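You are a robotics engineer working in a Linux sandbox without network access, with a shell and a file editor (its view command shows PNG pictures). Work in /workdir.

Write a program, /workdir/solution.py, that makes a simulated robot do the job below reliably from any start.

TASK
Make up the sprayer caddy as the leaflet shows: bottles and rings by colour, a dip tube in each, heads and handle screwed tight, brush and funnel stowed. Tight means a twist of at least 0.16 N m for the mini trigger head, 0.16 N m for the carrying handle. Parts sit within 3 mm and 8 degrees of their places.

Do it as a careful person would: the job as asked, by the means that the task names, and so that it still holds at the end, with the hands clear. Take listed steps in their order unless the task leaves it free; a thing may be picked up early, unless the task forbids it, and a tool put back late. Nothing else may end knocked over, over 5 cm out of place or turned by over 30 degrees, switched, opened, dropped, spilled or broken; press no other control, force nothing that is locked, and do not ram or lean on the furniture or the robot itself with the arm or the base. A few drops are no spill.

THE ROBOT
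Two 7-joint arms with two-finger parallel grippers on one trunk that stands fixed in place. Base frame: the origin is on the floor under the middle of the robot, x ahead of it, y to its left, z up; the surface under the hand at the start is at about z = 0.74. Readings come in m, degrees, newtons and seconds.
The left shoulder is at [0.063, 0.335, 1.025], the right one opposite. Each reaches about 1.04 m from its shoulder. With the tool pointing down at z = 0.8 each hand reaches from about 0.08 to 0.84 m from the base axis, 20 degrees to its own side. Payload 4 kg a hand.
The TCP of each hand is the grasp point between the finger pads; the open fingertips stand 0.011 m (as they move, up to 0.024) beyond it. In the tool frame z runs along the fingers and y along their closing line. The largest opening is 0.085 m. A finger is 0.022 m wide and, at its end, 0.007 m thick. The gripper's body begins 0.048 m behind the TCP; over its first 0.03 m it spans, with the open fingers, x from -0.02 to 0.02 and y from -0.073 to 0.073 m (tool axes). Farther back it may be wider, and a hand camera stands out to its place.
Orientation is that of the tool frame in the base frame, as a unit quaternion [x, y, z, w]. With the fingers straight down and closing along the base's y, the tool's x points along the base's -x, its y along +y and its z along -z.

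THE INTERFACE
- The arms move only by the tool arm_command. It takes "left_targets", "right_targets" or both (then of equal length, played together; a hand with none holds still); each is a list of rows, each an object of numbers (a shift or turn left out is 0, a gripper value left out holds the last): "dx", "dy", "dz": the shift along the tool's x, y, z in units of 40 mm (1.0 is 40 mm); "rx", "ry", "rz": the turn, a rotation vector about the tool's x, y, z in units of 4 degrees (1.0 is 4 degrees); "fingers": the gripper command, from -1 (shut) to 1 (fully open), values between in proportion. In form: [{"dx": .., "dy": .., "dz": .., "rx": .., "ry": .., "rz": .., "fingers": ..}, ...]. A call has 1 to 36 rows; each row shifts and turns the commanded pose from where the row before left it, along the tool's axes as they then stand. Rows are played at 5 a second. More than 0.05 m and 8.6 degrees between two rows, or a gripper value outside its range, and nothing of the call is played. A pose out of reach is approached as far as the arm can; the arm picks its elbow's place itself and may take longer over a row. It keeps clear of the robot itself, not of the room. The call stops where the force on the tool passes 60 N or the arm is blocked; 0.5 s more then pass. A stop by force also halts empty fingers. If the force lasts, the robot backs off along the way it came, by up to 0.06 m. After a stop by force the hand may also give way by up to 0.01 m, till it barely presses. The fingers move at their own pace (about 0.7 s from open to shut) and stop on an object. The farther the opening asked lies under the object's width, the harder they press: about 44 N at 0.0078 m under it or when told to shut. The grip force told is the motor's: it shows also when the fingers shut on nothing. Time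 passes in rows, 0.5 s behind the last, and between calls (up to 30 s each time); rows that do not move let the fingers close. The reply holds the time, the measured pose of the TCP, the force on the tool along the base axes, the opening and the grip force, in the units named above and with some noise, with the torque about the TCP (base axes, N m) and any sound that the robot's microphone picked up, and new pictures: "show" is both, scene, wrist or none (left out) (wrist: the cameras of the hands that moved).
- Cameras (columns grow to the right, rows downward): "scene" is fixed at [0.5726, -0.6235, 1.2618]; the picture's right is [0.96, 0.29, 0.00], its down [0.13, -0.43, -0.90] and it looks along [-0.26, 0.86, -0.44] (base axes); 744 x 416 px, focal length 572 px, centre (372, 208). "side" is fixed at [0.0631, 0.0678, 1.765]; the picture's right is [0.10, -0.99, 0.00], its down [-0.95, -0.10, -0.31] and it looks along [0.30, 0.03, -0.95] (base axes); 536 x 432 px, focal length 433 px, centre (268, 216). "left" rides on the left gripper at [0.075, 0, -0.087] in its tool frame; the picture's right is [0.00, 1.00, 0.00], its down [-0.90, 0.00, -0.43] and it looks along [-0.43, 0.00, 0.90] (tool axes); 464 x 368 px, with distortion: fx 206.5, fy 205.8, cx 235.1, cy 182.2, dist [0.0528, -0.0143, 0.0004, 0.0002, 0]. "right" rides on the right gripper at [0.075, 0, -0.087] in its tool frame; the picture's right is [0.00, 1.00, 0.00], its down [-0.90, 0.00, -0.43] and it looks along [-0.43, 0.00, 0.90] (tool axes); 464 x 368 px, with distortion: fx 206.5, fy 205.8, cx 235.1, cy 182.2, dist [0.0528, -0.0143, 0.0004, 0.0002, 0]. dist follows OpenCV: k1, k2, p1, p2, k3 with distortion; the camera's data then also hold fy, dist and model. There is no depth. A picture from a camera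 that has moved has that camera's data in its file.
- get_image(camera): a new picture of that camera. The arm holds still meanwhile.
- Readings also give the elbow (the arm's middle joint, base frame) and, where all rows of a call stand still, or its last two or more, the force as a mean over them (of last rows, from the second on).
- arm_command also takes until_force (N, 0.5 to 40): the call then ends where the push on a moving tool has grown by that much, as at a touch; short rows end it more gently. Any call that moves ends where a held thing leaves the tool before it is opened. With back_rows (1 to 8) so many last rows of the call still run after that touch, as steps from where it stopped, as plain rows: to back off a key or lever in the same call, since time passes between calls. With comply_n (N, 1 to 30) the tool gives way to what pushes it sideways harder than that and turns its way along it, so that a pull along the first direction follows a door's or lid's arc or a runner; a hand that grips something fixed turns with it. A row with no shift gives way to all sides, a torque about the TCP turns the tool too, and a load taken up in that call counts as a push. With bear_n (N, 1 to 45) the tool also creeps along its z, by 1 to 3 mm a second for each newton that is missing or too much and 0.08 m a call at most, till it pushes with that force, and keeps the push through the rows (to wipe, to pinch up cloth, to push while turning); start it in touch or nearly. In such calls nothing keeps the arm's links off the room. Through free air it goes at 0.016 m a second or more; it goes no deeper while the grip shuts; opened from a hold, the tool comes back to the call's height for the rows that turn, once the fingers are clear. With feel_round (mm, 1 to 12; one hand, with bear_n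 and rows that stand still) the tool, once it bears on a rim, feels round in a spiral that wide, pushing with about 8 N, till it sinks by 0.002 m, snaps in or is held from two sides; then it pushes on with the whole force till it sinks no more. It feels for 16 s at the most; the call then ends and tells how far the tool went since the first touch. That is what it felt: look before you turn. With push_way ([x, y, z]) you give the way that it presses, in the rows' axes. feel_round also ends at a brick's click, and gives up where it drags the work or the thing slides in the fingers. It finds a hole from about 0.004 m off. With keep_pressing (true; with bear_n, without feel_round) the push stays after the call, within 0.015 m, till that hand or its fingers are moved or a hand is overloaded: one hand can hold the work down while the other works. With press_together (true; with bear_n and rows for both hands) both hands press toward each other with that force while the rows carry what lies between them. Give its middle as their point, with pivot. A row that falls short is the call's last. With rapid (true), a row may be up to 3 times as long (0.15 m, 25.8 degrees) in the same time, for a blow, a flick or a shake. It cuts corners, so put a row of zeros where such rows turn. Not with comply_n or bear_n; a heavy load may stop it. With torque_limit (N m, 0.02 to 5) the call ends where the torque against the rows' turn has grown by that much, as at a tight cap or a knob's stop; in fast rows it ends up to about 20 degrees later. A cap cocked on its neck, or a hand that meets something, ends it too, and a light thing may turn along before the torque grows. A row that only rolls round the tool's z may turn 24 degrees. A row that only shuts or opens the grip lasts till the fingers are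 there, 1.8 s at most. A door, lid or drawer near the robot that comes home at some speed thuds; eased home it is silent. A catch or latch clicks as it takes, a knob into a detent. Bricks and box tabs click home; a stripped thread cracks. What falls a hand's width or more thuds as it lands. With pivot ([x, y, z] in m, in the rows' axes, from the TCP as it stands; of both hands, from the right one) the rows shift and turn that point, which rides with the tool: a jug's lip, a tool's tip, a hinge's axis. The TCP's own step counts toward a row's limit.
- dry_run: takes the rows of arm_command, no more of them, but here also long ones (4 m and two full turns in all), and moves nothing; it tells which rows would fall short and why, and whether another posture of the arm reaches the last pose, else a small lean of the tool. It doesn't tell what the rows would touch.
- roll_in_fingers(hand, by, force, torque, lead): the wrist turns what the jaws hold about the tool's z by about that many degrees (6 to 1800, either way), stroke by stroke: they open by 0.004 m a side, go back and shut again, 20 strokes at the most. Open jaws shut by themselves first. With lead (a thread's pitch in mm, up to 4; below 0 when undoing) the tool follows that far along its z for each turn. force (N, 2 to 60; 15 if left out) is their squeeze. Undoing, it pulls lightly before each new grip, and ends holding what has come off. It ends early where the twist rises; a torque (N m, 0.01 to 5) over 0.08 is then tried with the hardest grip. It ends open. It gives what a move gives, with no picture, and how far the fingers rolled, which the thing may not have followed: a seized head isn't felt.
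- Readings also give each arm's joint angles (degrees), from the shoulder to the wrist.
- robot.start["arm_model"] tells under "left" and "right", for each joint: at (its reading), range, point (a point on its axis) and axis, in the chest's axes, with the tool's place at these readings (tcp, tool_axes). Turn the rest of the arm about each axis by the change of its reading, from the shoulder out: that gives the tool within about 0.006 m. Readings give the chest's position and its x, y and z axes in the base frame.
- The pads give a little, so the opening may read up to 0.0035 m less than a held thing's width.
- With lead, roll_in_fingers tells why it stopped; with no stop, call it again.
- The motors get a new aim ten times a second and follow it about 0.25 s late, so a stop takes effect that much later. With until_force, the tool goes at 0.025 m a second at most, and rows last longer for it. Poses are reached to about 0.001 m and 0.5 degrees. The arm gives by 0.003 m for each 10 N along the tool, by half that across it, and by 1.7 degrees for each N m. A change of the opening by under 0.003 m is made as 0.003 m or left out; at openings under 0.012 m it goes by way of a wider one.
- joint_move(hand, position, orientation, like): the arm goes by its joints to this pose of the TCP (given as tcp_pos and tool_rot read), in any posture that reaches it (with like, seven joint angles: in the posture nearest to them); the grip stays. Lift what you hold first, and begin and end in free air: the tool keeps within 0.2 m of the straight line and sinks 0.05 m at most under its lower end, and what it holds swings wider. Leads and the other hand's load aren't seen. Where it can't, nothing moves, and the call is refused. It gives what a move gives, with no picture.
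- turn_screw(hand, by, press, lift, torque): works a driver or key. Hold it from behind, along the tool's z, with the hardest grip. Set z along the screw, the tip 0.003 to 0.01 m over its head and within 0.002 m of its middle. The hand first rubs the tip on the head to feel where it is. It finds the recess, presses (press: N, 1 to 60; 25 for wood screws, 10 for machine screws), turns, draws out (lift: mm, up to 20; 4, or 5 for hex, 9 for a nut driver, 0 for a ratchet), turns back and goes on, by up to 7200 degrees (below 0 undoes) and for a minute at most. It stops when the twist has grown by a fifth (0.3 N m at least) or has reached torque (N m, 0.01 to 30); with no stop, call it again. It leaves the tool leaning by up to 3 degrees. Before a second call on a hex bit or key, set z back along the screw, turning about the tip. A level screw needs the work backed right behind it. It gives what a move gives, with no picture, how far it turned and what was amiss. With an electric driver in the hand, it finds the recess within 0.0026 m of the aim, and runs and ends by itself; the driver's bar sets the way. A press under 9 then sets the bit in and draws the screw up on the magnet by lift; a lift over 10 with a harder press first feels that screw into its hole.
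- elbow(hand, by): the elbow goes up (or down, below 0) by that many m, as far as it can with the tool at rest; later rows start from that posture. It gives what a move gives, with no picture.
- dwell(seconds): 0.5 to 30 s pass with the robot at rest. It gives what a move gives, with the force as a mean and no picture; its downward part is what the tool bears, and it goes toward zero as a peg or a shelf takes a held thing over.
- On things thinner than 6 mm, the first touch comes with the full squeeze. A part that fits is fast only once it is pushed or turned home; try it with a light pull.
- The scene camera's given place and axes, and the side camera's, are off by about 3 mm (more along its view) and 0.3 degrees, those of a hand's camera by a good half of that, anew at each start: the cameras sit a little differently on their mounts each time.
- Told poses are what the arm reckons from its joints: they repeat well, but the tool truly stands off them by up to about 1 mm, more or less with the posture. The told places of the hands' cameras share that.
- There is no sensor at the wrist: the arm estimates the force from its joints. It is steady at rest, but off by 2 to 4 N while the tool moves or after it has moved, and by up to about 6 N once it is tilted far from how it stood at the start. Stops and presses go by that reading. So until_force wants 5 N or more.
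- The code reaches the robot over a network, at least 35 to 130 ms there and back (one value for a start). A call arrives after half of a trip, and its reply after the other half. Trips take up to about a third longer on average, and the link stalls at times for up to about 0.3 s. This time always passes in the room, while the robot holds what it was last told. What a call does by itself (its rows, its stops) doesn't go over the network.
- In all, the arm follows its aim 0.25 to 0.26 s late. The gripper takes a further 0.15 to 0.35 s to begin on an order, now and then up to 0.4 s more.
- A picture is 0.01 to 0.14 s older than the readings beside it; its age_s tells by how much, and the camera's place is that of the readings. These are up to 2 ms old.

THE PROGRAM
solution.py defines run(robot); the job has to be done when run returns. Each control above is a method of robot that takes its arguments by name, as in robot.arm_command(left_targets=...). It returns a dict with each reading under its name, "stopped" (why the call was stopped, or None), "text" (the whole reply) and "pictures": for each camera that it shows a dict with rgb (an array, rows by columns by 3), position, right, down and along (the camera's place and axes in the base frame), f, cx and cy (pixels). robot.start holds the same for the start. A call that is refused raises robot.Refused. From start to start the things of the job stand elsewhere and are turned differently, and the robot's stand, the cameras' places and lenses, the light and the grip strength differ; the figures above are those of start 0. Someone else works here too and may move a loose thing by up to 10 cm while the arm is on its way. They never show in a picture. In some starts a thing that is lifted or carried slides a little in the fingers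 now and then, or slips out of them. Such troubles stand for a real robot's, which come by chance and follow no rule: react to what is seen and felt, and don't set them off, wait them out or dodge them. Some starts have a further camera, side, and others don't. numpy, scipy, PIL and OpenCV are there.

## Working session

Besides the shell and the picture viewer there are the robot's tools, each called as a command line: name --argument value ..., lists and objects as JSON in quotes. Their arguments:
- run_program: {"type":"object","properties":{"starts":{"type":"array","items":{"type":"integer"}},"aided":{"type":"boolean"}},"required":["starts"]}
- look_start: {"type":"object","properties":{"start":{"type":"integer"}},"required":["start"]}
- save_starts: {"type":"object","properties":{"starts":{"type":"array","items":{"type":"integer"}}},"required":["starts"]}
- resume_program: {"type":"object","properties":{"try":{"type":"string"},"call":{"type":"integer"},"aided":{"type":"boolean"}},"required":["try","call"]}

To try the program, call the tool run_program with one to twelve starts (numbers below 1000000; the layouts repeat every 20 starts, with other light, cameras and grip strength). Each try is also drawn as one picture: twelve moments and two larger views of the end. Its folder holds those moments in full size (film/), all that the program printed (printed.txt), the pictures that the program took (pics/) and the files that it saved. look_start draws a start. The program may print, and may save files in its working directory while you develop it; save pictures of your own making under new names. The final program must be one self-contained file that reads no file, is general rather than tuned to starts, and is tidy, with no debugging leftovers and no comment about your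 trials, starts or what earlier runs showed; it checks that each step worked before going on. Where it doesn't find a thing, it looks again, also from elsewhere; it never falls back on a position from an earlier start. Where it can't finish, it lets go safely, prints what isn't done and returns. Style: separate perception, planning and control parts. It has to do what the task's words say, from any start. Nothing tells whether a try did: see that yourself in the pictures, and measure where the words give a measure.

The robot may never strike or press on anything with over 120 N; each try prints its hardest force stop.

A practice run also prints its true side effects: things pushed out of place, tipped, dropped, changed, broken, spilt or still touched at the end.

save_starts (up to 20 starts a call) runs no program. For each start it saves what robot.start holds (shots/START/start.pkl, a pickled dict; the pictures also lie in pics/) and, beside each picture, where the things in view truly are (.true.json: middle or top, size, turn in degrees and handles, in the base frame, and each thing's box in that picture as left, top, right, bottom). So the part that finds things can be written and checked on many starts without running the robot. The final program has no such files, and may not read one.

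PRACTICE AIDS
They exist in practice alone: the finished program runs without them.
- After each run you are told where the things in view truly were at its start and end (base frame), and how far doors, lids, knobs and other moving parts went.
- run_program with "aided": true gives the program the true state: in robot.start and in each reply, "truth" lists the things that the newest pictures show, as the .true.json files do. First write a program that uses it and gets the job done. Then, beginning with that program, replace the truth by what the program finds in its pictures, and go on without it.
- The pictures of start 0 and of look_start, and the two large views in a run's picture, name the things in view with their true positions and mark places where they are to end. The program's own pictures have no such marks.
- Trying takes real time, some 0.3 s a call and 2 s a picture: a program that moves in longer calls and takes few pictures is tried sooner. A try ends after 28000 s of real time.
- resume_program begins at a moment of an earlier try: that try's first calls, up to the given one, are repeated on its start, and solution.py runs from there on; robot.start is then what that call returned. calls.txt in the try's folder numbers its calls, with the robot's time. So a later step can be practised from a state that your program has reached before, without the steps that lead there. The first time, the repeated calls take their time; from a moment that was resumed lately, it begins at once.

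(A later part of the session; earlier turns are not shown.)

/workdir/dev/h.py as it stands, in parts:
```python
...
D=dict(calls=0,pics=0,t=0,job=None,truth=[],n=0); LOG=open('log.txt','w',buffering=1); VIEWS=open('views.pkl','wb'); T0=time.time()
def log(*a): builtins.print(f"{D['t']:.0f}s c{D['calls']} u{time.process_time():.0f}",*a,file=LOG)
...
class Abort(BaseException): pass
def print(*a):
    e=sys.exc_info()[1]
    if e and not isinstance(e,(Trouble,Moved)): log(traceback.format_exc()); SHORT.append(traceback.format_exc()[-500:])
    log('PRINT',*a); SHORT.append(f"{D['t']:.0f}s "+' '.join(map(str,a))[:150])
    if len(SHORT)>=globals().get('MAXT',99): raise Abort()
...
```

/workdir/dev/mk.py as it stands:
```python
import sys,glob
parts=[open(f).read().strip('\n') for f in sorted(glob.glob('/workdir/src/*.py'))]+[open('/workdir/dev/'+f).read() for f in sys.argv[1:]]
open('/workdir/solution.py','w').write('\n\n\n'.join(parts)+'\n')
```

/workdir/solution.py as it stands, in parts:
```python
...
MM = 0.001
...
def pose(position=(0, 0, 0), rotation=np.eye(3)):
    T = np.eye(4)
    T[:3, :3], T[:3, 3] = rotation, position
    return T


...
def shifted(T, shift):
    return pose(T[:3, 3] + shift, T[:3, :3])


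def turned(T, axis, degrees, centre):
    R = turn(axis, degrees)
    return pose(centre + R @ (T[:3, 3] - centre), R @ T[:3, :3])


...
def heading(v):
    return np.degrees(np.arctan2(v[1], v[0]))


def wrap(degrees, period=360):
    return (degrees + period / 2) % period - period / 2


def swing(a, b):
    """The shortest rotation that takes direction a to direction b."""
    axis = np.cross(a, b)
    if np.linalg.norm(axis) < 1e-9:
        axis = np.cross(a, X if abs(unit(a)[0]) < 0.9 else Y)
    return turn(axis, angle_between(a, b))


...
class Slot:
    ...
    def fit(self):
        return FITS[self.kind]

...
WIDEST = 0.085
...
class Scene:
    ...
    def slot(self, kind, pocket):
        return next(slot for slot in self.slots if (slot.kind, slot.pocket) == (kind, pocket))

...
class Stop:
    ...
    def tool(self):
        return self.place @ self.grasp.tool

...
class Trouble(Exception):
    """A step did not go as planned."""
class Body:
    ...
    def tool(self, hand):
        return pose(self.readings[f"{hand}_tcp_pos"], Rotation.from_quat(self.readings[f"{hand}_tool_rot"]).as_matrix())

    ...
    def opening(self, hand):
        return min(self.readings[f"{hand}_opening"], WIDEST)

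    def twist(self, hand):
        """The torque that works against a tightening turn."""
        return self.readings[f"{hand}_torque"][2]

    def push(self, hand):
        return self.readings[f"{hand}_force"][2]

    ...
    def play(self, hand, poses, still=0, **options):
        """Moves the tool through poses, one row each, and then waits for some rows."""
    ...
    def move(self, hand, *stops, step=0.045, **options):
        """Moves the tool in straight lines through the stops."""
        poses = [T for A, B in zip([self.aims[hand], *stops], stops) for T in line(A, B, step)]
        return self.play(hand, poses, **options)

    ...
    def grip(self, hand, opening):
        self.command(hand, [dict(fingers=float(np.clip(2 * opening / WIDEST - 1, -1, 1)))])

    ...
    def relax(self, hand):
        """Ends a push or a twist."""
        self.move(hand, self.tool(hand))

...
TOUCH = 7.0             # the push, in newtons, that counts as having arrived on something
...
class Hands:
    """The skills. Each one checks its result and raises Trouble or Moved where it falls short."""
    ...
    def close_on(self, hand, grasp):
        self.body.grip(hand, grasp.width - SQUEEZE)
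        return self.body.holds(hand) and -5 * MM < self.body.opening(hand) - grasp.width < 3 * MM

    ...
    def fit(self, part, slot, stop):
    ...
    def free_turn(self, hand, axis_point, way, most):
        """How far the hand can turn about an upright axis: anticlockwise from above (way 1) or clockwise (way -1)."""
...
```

```bash
cd /workdir && cat src/f1_body.py && sed -n '/def aim/,/^    def [a-z_]*(/p' src/c3_scene.py | head -40 && sed -n '/FIT head at the yellow/,/tight head/p' runs/035_start42/log.txt | cut -c1-190 | grep -v TRU | head -70
```

```text
# ======================================================================================
# Control: the robot's calls
# ======================================================================================

class Trouble(Exception):
    """A step did not go as planned."""


class Body:
    """The robot's arms, grippers and cameras, with their latest readings."""

    ROW = dict(dx=0.04, dy=0.04, dz=0.04, rx=4.0, ry=4.0, rz=4.0)     # the units of a row
    GIVE = 0.33 * MM                                                   # of the arm along the tool, for each newton

    def __init__(self, robot):
        self.robot, self.readings = robot, robot.start
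        self.arms = {hand: Arm(robot.start["arm_model"][hand], robot.start) for hand in HANDS}
        self.mounts = {hand: np.eye(4) for hand in HANDS}
        self.aims = {hand: self.tool(hand) for hand in HANDS}
        self.table_colours = {}

    def tool(self, hand):
        return pose(self.readings[f"{hand}_tcp_pos"], Rotation.from_quat(self.readings[f"{hand}_tool_rot"]).as_matrix())

    def joints(self, hand):
        return np.array(self.readings[f"{hand}_joint angles"])

    def opening(self, hand):
        return min(self.readings[f"{hand}_opening"], WIDEST)

    def twist(self, hand):
        """The torque that works against a tightening turn."""
        return self.readings[f"{hand}_torque"][2]

    def push(self, hand):
        return self.readings[f"{hand}_force"][2]

    def holds(self, hand):
        return self.readings[f"{hand}_grasp_force"] > 6 and self.opening(hand) > 0.7 * MM

    def command(self, hand, rows, **options):
        """Plays rows of any number; False if something stopped them."""
        for first in range(0, len(rows), 36):
            self.readings = self.robot.arm_command(**{f"{hand}_targets": rows[first:first + 36]}, **options)
            if self.readings["stopped"]:
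                return False
        return True

    def track(self, hand, goal, pressing=False):
        """Keeps track of the commanded pose, from which the next rows count. The arm stands a little off it."""
        tool = self.tool(hand)
        if pressing:
            self.aims[hand] = pose([*goal[:2, 3], tool[2, 3] - self.GIVE * self.push(hand)],
                                   turn(Z, heading(tool[:3, 0]) - heading(goal[:3, 0])) @ goal[:3, :3])
        elif self.readings["stopped"] or gap(goal, tool) > 1.5 * MM or turn_between(goal, tool) > 1:
            self.aims[hand] = tool
        else:
            self.aims[hand] = blend(goal, tool, 0.3)

    def play(self, hand, poses, still=0, **options):
        """Moves the tool through poses, one row each, and then waits for some rows."""
        rows, poses = [], [self.aims[hand], *poses]
        for A, B in zip(poses, poses[1:]):
            step = invert(A) @ B
            amounts = [*step[:3, 3], *np.degrees(rotation_vector(step[:3, :3]))]
            rows.append({name: float(amount / size) for (name, size), amount in zip(self.ROW.items(), amounts)})
        arrived = self.command(hand, rows + [dict(dx=0.0)] * still, **options)
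        self.track(hand, poses[-1], "bear_n" in options)
        return arrived

    def move(self, hand, *stops, step=0.045, **options):
        """Moves the tool in straight lines through the stops."""
        poses = [T for A, B in zip([self.aims[hand], *stops], stops) for T in line(A, B, step)]
        return self.play(hand, poses, **options)

    def move_joints(self, hand, poses, postures):
        """Moves the arm by its joints. A way that the robot refuses is halved, since rows would let the elbow stray."""
        goal, half = poses[-1], len(poses) // 2
        try:
            self.readings = self.robot.joint_move(hand=hand, position=goal[:3, 3].tolist(), like=postures[-1].tolist(),
                                                  orientation=Rotation.from_matrix(goal[:3, :3]).as_quat().tolist())
        except self.robot.Refused:
            if half < 2:
                return self.move(hand, *poses)
            return self.move_joints(hand, poses[:half], postures[:half]) and self.move_joints(hand, poses[half:], postures[half:])
        self.track(hand, goal)
        return not self.readings["stopped"]

    def grip(self, hand, opening):
        self.command(hand, [dict(fingers=float(np.clip(2 * opening / WIDEST - 1, -1, 1)))])

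    def rest(self, hand):
        self.play(hand, [], still=2)

    def relax(self, hand):
        """Ends a push or a twist."""
        self.move(hand, self.tool(hand))

    def view(self, camera, picture):
        view = View(picture, self.mounts.get(camera, np.eye(4)), camera if camera in HANDS else None,
                    {hand: self.tool(hand) for hand in HANDS}, {hand: self.opening(hand) for hand in HANDS},
                    self.table_colours.get(camera))
        self.table_colours[camera] = view.table_colour
        return view

    def look(self, camera):
        return self.view(camera, self.robot.get_image(camera=camera)["pictures"][camera])

    def calibrate(self, hand, views):
        """Corrects the hand camera's place, also in the views that are given."""
        error = mount_error(views)
        self.mounts[hand] = self.mounts[hand] @ error
        return error
    def aim(self, slot, views):
        """The slot's seat as the views show it. A bottle has play in its pocket, and so has the tube in the bottle."""
        self.reseat()
        seat = self.seat(slot)
        if slot.kind in ON_BOTTLE:
            stack = self.stack(slot)
            unknowns = [Unknown(part, (1.0, 1.0, 0.7), (0.01, 0.01, 1.5)) for part in stack]
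            fit_edges(unknowns, views, self.things, blurs=FINE)
            shares = [dict(bottle=1.0, ring=0.5, tube=2.0)[part.kind] for part in stack]
            seat[:2, 3] = np.average([part.pose[:2, 3] for part in stack], axis=0, weights=shares)
            self.reseat()
        return seat

    def has_risen(self, slot, view, rise):
785s c510 u74 FIT head at the yellow pocket left tilt 0 w18 at [0.5098 0.181  0.8948] cost 0.01 open 0.032 rise 0.025
787s c511 u75    . arm_c l 5  [ 0.5255 -0.0254  0.9633] F [0.6, -0.5, -1.4] Mz 0.0 w 0.018 21.3 q [37 42 -1 61  1 78 50]
797s c512 u75    . joint l 0  [0.5234 0.1057 0.9631] F [-0.4, 0.2, -2.0] Mz -0.02 w 0.018 21.5 q [  27   32    2   79   -1   69 -126]
798s c513 u75    . arm_c l 1  [0.5233 0.1055 0.9593] F [-1.1, 0.2, -1.0] Mz 0.08 w 0.018 21.6 q [  27   32    2   79   -1   69 -126]
799s c514 u75    . arm_c l 2  [0.5232 0.1056 0.9597] F [-1.2, 0.1, -1.2] Mz 0.06 w 0.018 21.6 q [  27   32    2   80   -1   69 -126]
799s c515 u75  recheck caddy True m-0.17 s0.67 d[-2.6  1.2  0. ] r[ 0.  -0.   0.2] truth-est [ 1.8  0.6 -1.7] tilt 0 v128 
799s c515 u75  recheck head True m-0.46 s0.63 d[-4.8  7.2  0.3] r[ 0.  -0.  -1.1]  v128 
799s c515 u75  aim [0.5072 0.181  0.842 ] d[0.7 0.2 0. ] r[0. 0. 0.] ov116
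800s c516 u75    . arm_c l 2  [0.5076 0.1824 0.9404] F [-0.4, -1.1, -1.4] Mz 0.11 w 0.018 21.7 q [  20   27    3   91   -2   62 -118]
801s c517 u75    . arm_c l 2 {'until_force': 12.0} [0.5076 0.1826 0.9218] F [-0.7, -0.1, -2.1] Mz 0.11 w 0.018 21.8 q [  20   29    3   92   -2   59 -118]
802s c518 u75    . arm_c l 2  [0.5076 0.1825 0.9221] F [-0.5, 0.0, -2.1] Mz 0.09 w 0.018 21.8 q [  20   29    3   92   -2   59 -118]
802s c519 u75  recheck caddy True m-0.08 s0.73 d[0.1 0.1 0. ] r[-0.   0.  -0.2] truth-est [ 1.7  0.4 -1.7] tilt 0 v129 
802s c520 u76  load head m-0.15 s0.69 d[-2.8 -1.3 -0.2] r[ 0.1 -0.4 -0.1] [-2.9 -1.3 52.7]  v129 SLID px2.8 ov117
802s c520 u77  register True m0.10 s0.72 [-0.3 -1.6 -0.6]
802s c520 u77  cross head True m-0.11 s0.85 80 d[-0.1 -0.2 -0.3] r[-0.2 -0.2 -0.3] v129 v130 ov118
802s c520 u77  aim [0.5072 0.181  0.842 ] d[ 0.5 -0.1  0. ] r[0. 0. 0.] ov119
806s c521 u77    . arm_c l 1 {'until_force': 12.0} [0.5086 0.1841 0.9172] F [-0.4, -0.2, -1.9] Mz 0.07 w 0.018 21.6 q [  20   30    3   92   -2   59 -118]
810s c522 u77    . arm_c l 22 {'until_force': 7.0} [0.5084 0.1836 0.9008] F [0.0, -0.7, -0.7] Mz 0.06 w 0.018 21.5 q [  20   30    3   94   -2   56 -118] stopped in row 16 (left hand): the f
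810s c522 u77     . off [ 0.3 -0.4 13.8]
810s c523 u77    . arm_c l 1  [0.5081 0.1841 0.9031] F [-0.3, -1.0, -2.8] Mz 0.07 w 0.018 21.9 q [  20   30    3   94   -2   56 -118]
811s c524 u77    . arm_c l 1 {'until_force': 12.0} [0.5077 0.1855 0.9027] F [0.0, -1.4, -2.2] Mz -0.18 w 0.018 21.2 q [  20   30    3   94   -2   56 -118]
813s c525 u77    . arm_c l 14 {'until_force': 7.0} [0.508  0.1847 0.901 ] F [-0.8, -1.2, -1.8] Mz 0.16 w 0.018 21.8 q [  20   30    3   94   -2   56 -118] stopped in row 7 (left hand): the f
813s c525 u77     . off [ 0.  -0.1 14. ]
814s c526 u77    . arm_c l 1  [0.5079 0.185  0.9031] F [-0.3, -1.4, -2.8] Mz 0.16 w 0.018 21.3 q [  20   30    3   94   -2   56 -118]
815s c527 u77    . arm_c l 1 {'until_force': 12.0} [0.5077 0.1837 0.9032] F [-0.6, -1.4, -2.4] Mz 0.09 w 0.018 22.0 q [  20   30    3   94   -2   56 -118]
817s c528 u77    . arm_c l 14 {'until_force': 7.0} [0.5088 0.1835 0.9008] F [-0.8, -1.0, -0.9] Mz 0.11 w 0.018 21.2 q [  20   30    4   94   -2   56 -118] stopped in row 7 (left hand): the f
817s c528 u77     . off [ 0.5  0.3 13.8]
818s c529 u77    . arm_c l 1  [0.5076 0.1834 0.903 ] F [-0.6, -1.0, -3.0] Mz 0.18 w 0.018 21.5 q [  20   30    4   94   -2   56 -118]
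818s c529 u77     . off [-1.2 -0.1  0.2]
818s c530 u77    . arm_c l 1 {'until_force': 12.0} [0.5067 0.1845 0.9029] F [-0.7, -0.5, -2.3] Mz -0.06 w 0.018 21.0 q [  20   30    4   94   -2   56 -118]
820s c531 u77    . arm_c l 14 {'until_force': 7.0} [0.5077 0.1839 0.9011] F [-1.6, -1.0, -0.7] Mz -0.05 w 0.018 21.9 q [  20   30    4   94   -2   56 -118] stopped in row 7 (left hand): the 
820s c531 u77     . off [ 0.3 -0.3 14.1]
821s c532 u77    . arm_c l 1  [0.5075 0.1837 0.9034] F [-1.4, -1.1, -2.3] Mz 0.16 w 0.018 21.6 q [  20   30    4   94   -2   56 -118]
822s c533 u77    . arm_c l 1 {'until_force': 12.0} [0.5084 0.1839 0.9018] F [-1.2, -0.5, -1.6] Mz 0.02 w 0.018 21.5 q [  20   30    4   94   -2   56 -117]
822s c533 u77     . off [-0.5  0.2 -1.3]
824s c534 u77    . arm_c l 14 {'until_force': 7.0} [0.5089 0.1837 0.9022] F [-1.1, -0.3, -1.0] Mz 0.01 w 0.018 21.4 q [  20   30    4   94   -2   56 -117] stopped in row 6 (left hand): the f
824s c534 u77     . off [-0.  -0.  15.2]
825s c535 u77    . arm_c l 1  [0.5089 0.1836 0.9048] F [-0.7, -0.3, -1.7] Mz -0.2 w 0.018 21.5 q [  20   30    4   94   -2   56 -117]
826s c536 u77    . arm_c l 1 {'until_force': 12.0} [0.5076 0.1838 0.9042] F [-0.2, -0.2, -1.5] Mz 0.14 w 0.018 21.3 q [  21   30    4   94   -2   56 -118]
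828s c537 u77    . arm_c l 15 {'until_force': 7.0} [0.508  0.1834 0.9003] F [-0.3, -0.2, -1.3] Mz -0.05 w 0.018 20.8 q [  21   30    4   94   -2   56 -118] stopped in row 8 (left hand): the 
828s c537 u77     . off [ 0.5 -0.1 13.3]
829s c538 u77    . arm_c l 1  [0.5071 0.1832 0.9028] F [0.2, -0.3, -1.6] Mz -0.08 w 0.018 21.5 q [  21   30    4   94   -2   56 -118]
830s c539 u77    . arm_c l 1 {'until_force': 12.0} [0.5083 0.1844 0.9026] F [-0.4, -0.4, -1.6] Mz -0.04 w 0.018 21.4 q [  21   30    4   94   -2   56 -118]
831s c540 u77    . arm_c l 13 {'until_force': 7.0} [0.5088 0.1847 0.9009] F [0.2, 0.4, 0.7] Mz 0.04 w 0.018 21.8 q [  21   30    4   94   -2   56 -117] stopped in row 6 (left hand): the forc
831s c540 u77     . off [ 0.1  0.2 13.9]
832s c541 u77    . arm_c l 1  [0.5088 0.1848 0.9032] F [0.3, 0.2, -0.2] Mz 0.13 w 0.018 21.7 q [  21   30    4   94   -2   56 -117]
833s c542 u77    . arm_c l 1 {'until_force': 12.0} [0.5079 0.1858 0.9031] F [0.7, 0.0, 0.0] Mz 0.07 w 0.018 21.5 q [  20   30    4   94   -2   56 -117]
835s c543 u77    . arm_c l 14 {'until_force': 7.0} [0.5082 0.1856 0.9026] F [0.3, -0.3, 0.2] Mz -0.2 w 0.018 21.3 q [  20   30    4   94   -2   56 -117] stopped in row 6 (left hand): the for
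835s c543 u77     . off [ 0.4  0.1 15.6]
836s c544 u77    . arm_c l 1  [0.5071 0.1855 0.905 ] F [0.0, -0.9, -0.5] Mz -0.14 w 0.018 21.9 q [  20   30    4   94   -2   56 -117]
836s c545 u77    . arm_c l 1 {'until_force': 12.0} [0.508  0.1825 0.9041] F [0.2, -0.5, -1.1] Mz -0.06 w 0.018 21.7 q [  21   30    4   93   -2   57 -118]
838s c546 u77    . arm_c l 15 {'until_force': 7.0} [0.5082 0.1826 0.9021] F [-0.1, -0.3, -0.3] Mz 0.01 w 0.018 21.7 q [  21   30    4   94   -2   56 -118] stopped in row 7 (left hand): the f
838s c546 u77     . off [-0.2  0.1 15.1]
839s c547 u77    . arm_c l 1  [0.5079 0.1827 0.9045] F [0.1, -0.2, -1.3] Mz 0.1 w 0.018 21.4 q [  21   30    4   94   -2   57 -118]
840s c548 u77    . arm_c l 1 {'until_force': 12.0} [0.5074 0.1846 0.9044] F [0.3, 0.3, -1.5] Mz -0.05 w 0.018 21.7 q [  21   30    4   94   -2   56 -117]
842s c549 u77    . arm_c l 15 {'until_force': 7.0} [0.5079 0.1847 0.9008] F [-1.3, -1.2, -0.9] Mz -0.04 w 0.018 21.9 q [  20   30    4   94   -2   56 -117] stopped in row 9 (left hand): the 
842s c549 u77     . off [ 0.8 -0.5 13.8]
843s c550 u77    . arm_c l 1  [0.507  0.1846 0.9021] F [-1.0, -0.7, -2.3] Mz 0.16 w 0.018 21.9 q [  20   30    4   94   -2   56 -117]
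844s c551 u77    . arm_c l 1 {'until_force': 12.0} [0.5087 0.1835 0.9022] F [-1.3, 0.0, -2.0] Mz 0.05 w 0.018 20.9 q [  21   30    4   94   -2   56 -118]
846s c552 u77    . arm_c l 14 {'until_force': 7.0} [0.5089 0.1826 0.9003] F [-1.7, -0.8, -2.0] Mz -0.14 w 0.018 20.6 q [  21   31    4   94   -2   56 -117] stopped in row 7 (left hand): the 
846s c552 u77     . off [-0.3 -0.2 13.3]
847s c553 u77    . arm_c l 1  [0.5086 0.1827 0.9024] F [-1.6, -0.1, -2.7] Mz -0.13 w 0.018 21.7 q [  21   30    4   94   -2   56 -118]
848s c554 u77    . arm_c l 1 {'until_force': 12.0} [0.5072 0.1843 0.9025] F [0.4, -2.0, -2.9] Mz 0.01 w 0.018 21.0 q [  21   30    4   95   -2   55 -117]
851s c555 u77    . arm_c l 13 {'until_force': 7.0} [0.5067 0.1844 0.8955] F [-0.2, -1.8, 0.1] Mz 0.03 w 0.018 21.4 q [  21   30    4   95   -2   54 -117] stopped in row 10 (left hand): the f
851s c555 u77     . off [ 0.  -0.1  8.5]
851s c555 u77  in: head True calls 35 d[-1.4  0.4  0.5] r[-0.2 -0.3 -0.3] seat [0.5072 0.181  0.842 ]
853s c556 u77    . arm_c l 8 {'bear_n': 18.0} [0.5087 0.1848 0.895 ] F [-1.7, -0.2, 18.8] Mz 0.05 w 0.018 21.6 q [  21   31    4   95   -2   54 -117]
853s c556 u77     . off [ 2.   0.4 -0.5]
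861s c558 u77    . arm_c l 36 {'bear_n': 12, 'torque_limit': 0.35} [0.5046 0.1799 0.8925] F [2.0, -2.6, 9.9] Mz -0.2 w 0.018 22.3 q [-15  44 -57  94  40  65  96]
861s c558 u77     . off [ 1.8 -0.8  5.8]
```

```bash
cd /workdir && cat > dev/exp3.py <<'E'
import random
RESUME=None; MAXT=8; NOSIDE=False
POCKET=random.choice(['green','red']); HARD={k:random.random()<.5 for k in('ring','tube')}
ONLY=lambda x: x.kind in('bottle','ring','tube','head') and x.pocket==POCKET
def tru(self,slot,hand,axis,tag):
    b=self.body; r=b.robot.get_image(camera=hand); out={}
    for t in D['truth']:
        k=t['name'].split()[-1]
        if k=='caddy' or np.linalg.norm(np.array(t['centre'][:2])-axis[:2])<.025: out[k]=(t['centre'],t.get('yaw'),t.get('tilt'),t.get('foot_top_z'))
    log('TRU',repr((tag,slot.pocket,round(slot.wound,1),b.twist(hand),b.opening(hand),b.push(hand),round(heading(b.tool(hand)[:3,0]),1),round(b.tool(hand)[2,3],4),out)))
_press=Hands.press_in
def _p(self,part,slot,stop):
    r=_press(self,part,slot,stop)
    if r and HARD.get(slot.kind): self.body.play(stop.hand,[],still=8,bear_n=22); log('HARD',slot.kind)
    return r
Hands.press_in=_p
def stroke(self,slot,hand,axis,deg,**opt):
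    b=self.body; aim,before=b.aims[hand],heading(b.tool(hand)[:3,0])
    angles=np.linspace(0,deg,1+int(np.ceil(abs(deg)/8)))[1:]
    b.play(hand,[shifted(turned(aim,Z,-a,axis),-slot.fit.thread*a/720*Z) for a in angles],still=2,**opt)
    a=deg+wrap(before-heading(b.tool(hand)[:3,0])-deg); slot.wound+=a; slot.spin-=a
def swap(self,hand,axis,way):
    b=self.body; tool=b.tool(hand); tool=pose([*axis[:2],tool[2,3]],swing(tool[:3,2],-Z)@tool[:3,:3])
    if self.free_turn(hand,axis,way,170)<170: raise Trouble('no room to swap')
    b.relax(hand); b.grip(hand,WIDEST); b.move(hand,tool)
    b.play(hand,[turned(tool,Z,way*a,axis) for a in np.linspace(0,180,13)[1:]],rapid=True)
    if not self.close_on(hand,self.grasp): raise Trouble('lost')
def go(self,slot,hand,axis,target):
    while abs(d:=target-slot.wound)>3:
        way=-1 if d>0 else 1; free=self.free_turn(hand,axis,way,250)
        if free<min(abs(d),20): swap(self,hand,axis,-way)
        else: stroke(self,slot,hand,axis,np.sign(d)*min(free,abs(d)),bear_n=10)
def classify(self,slot,hand,axis,tag):
    b=self.body; go(self,slot,hand,axis,650)
    while self.free_turn(hand,axis,-1,110)<110:
        if self.free_turn(hand,axis,1,170)<170: stroke(self,slot,hand,axis,min(30,self.free_turn(hand,axis,-1,110)),bear_n=10)
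        swap(self,hand,axis,1)
    go(self,slot,hand,axis,690); base=[b.twist(hand)]
    b.play(hand,[],still=4,bear_n=18); base.append(b.twist(hand)); stroke(self,slot,hand,axis,8,bear_n=18); base=np.mean(base+[b.twist(hand)]); out=[]
    while slot.wound<780 and sum(t for a,t in out[-2:])<.6 and sum(t for a,t in out[-1:])<.5:
        stroke(self,slot,hand,axis,6,bear_n=18); out.append((slot.wound,b.twist(hand)-base))
    log('CLASS',tag,' '.join(f'{a:.0f}:{t*100:.0f}' for a,t in out)); SHORT0.append(f'{tag}:{slot.wound:.0f}'); tru(self,slot,hand,axis,'end')
    stroke(self,slot,hand,axis,-40,bear_n=18)
SHORT0=[]
def unscrew(self,slot,hand,axis):
    b=self.body
    for _ in range(30):
        free=self.free_turn(hand,axis,1,250)
        if free>=slot.wound+30: break
        s=min(free,slot.wound-50)
        if s>=10: stroke(self,slot,hand,axis,-s,bear_n=8)
        else: swap(self,hand,axis,-1)
    b.relax(hand); z0=b.tool(hand)[2,3]+slot.wound/120*MM
    stroke(self,slot,hand,axis,-slot.wound-30)
    t=b.aims[hand]; b.move(hand,shifted(t,(z0+3.5*MM-t[2,3])*Z)); stroke(self,slot,hand,axis,30); tru(self,slot,hand,axis,'off')
    return z0
def down(self,hand,z,**opt):
    b=self.body; t=b.aims[hand]; b.move(hand,shifted(t,(z-t[2,3])*Z),**opt)
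def _probe(self,slot,hand,axis):
    b=self.body; classify(self,slot,hand,axis,'first')
    for tag in('same','gentle','side','yaw','part'):
        if tag=='part': go(self,slot,hand,axis,90)
        else:
            z0=unscrew(self,slot,hand,axis)
            if tag=='yaw': stroke(self,slot,hand,axis,45)
            if tag=='side': b.move(hand,shifted(b.aims[hand],2.5*MM*X))
            if tag=='gentle': down(self,hand,z0-.8*MM,step=.4*MM)
            else: down(self,hand,z0-8*MM,step=1.3*MM,until_force=TOUCH); b.play(hand,[],still=6,bear_n=18)
            slot.wound=0.0; tru(self,slot,hand,axis,'on '+tag+f' {z0:.4f}')
            if tag=='side': b.move(hand,shifted(b.aims[hand],-2*MM*X))
            stroke(self,slot,hand,axis,max(30,self.free_turn(hand,axis,-1,120)),**({} if tag=='gentle' else dict(bear_n=12)))
        classify(self,slot,hand,axis,tag)
    builtins.print(POCKET,HARD,*SHORT0); raise Abort()
Hands.tighten=_probe
E
python3 dev/mk.py exp3.py h.py && python3 -c "import ast;ast.parse(open('solution.py').read())"
```

```text
(no output)
```

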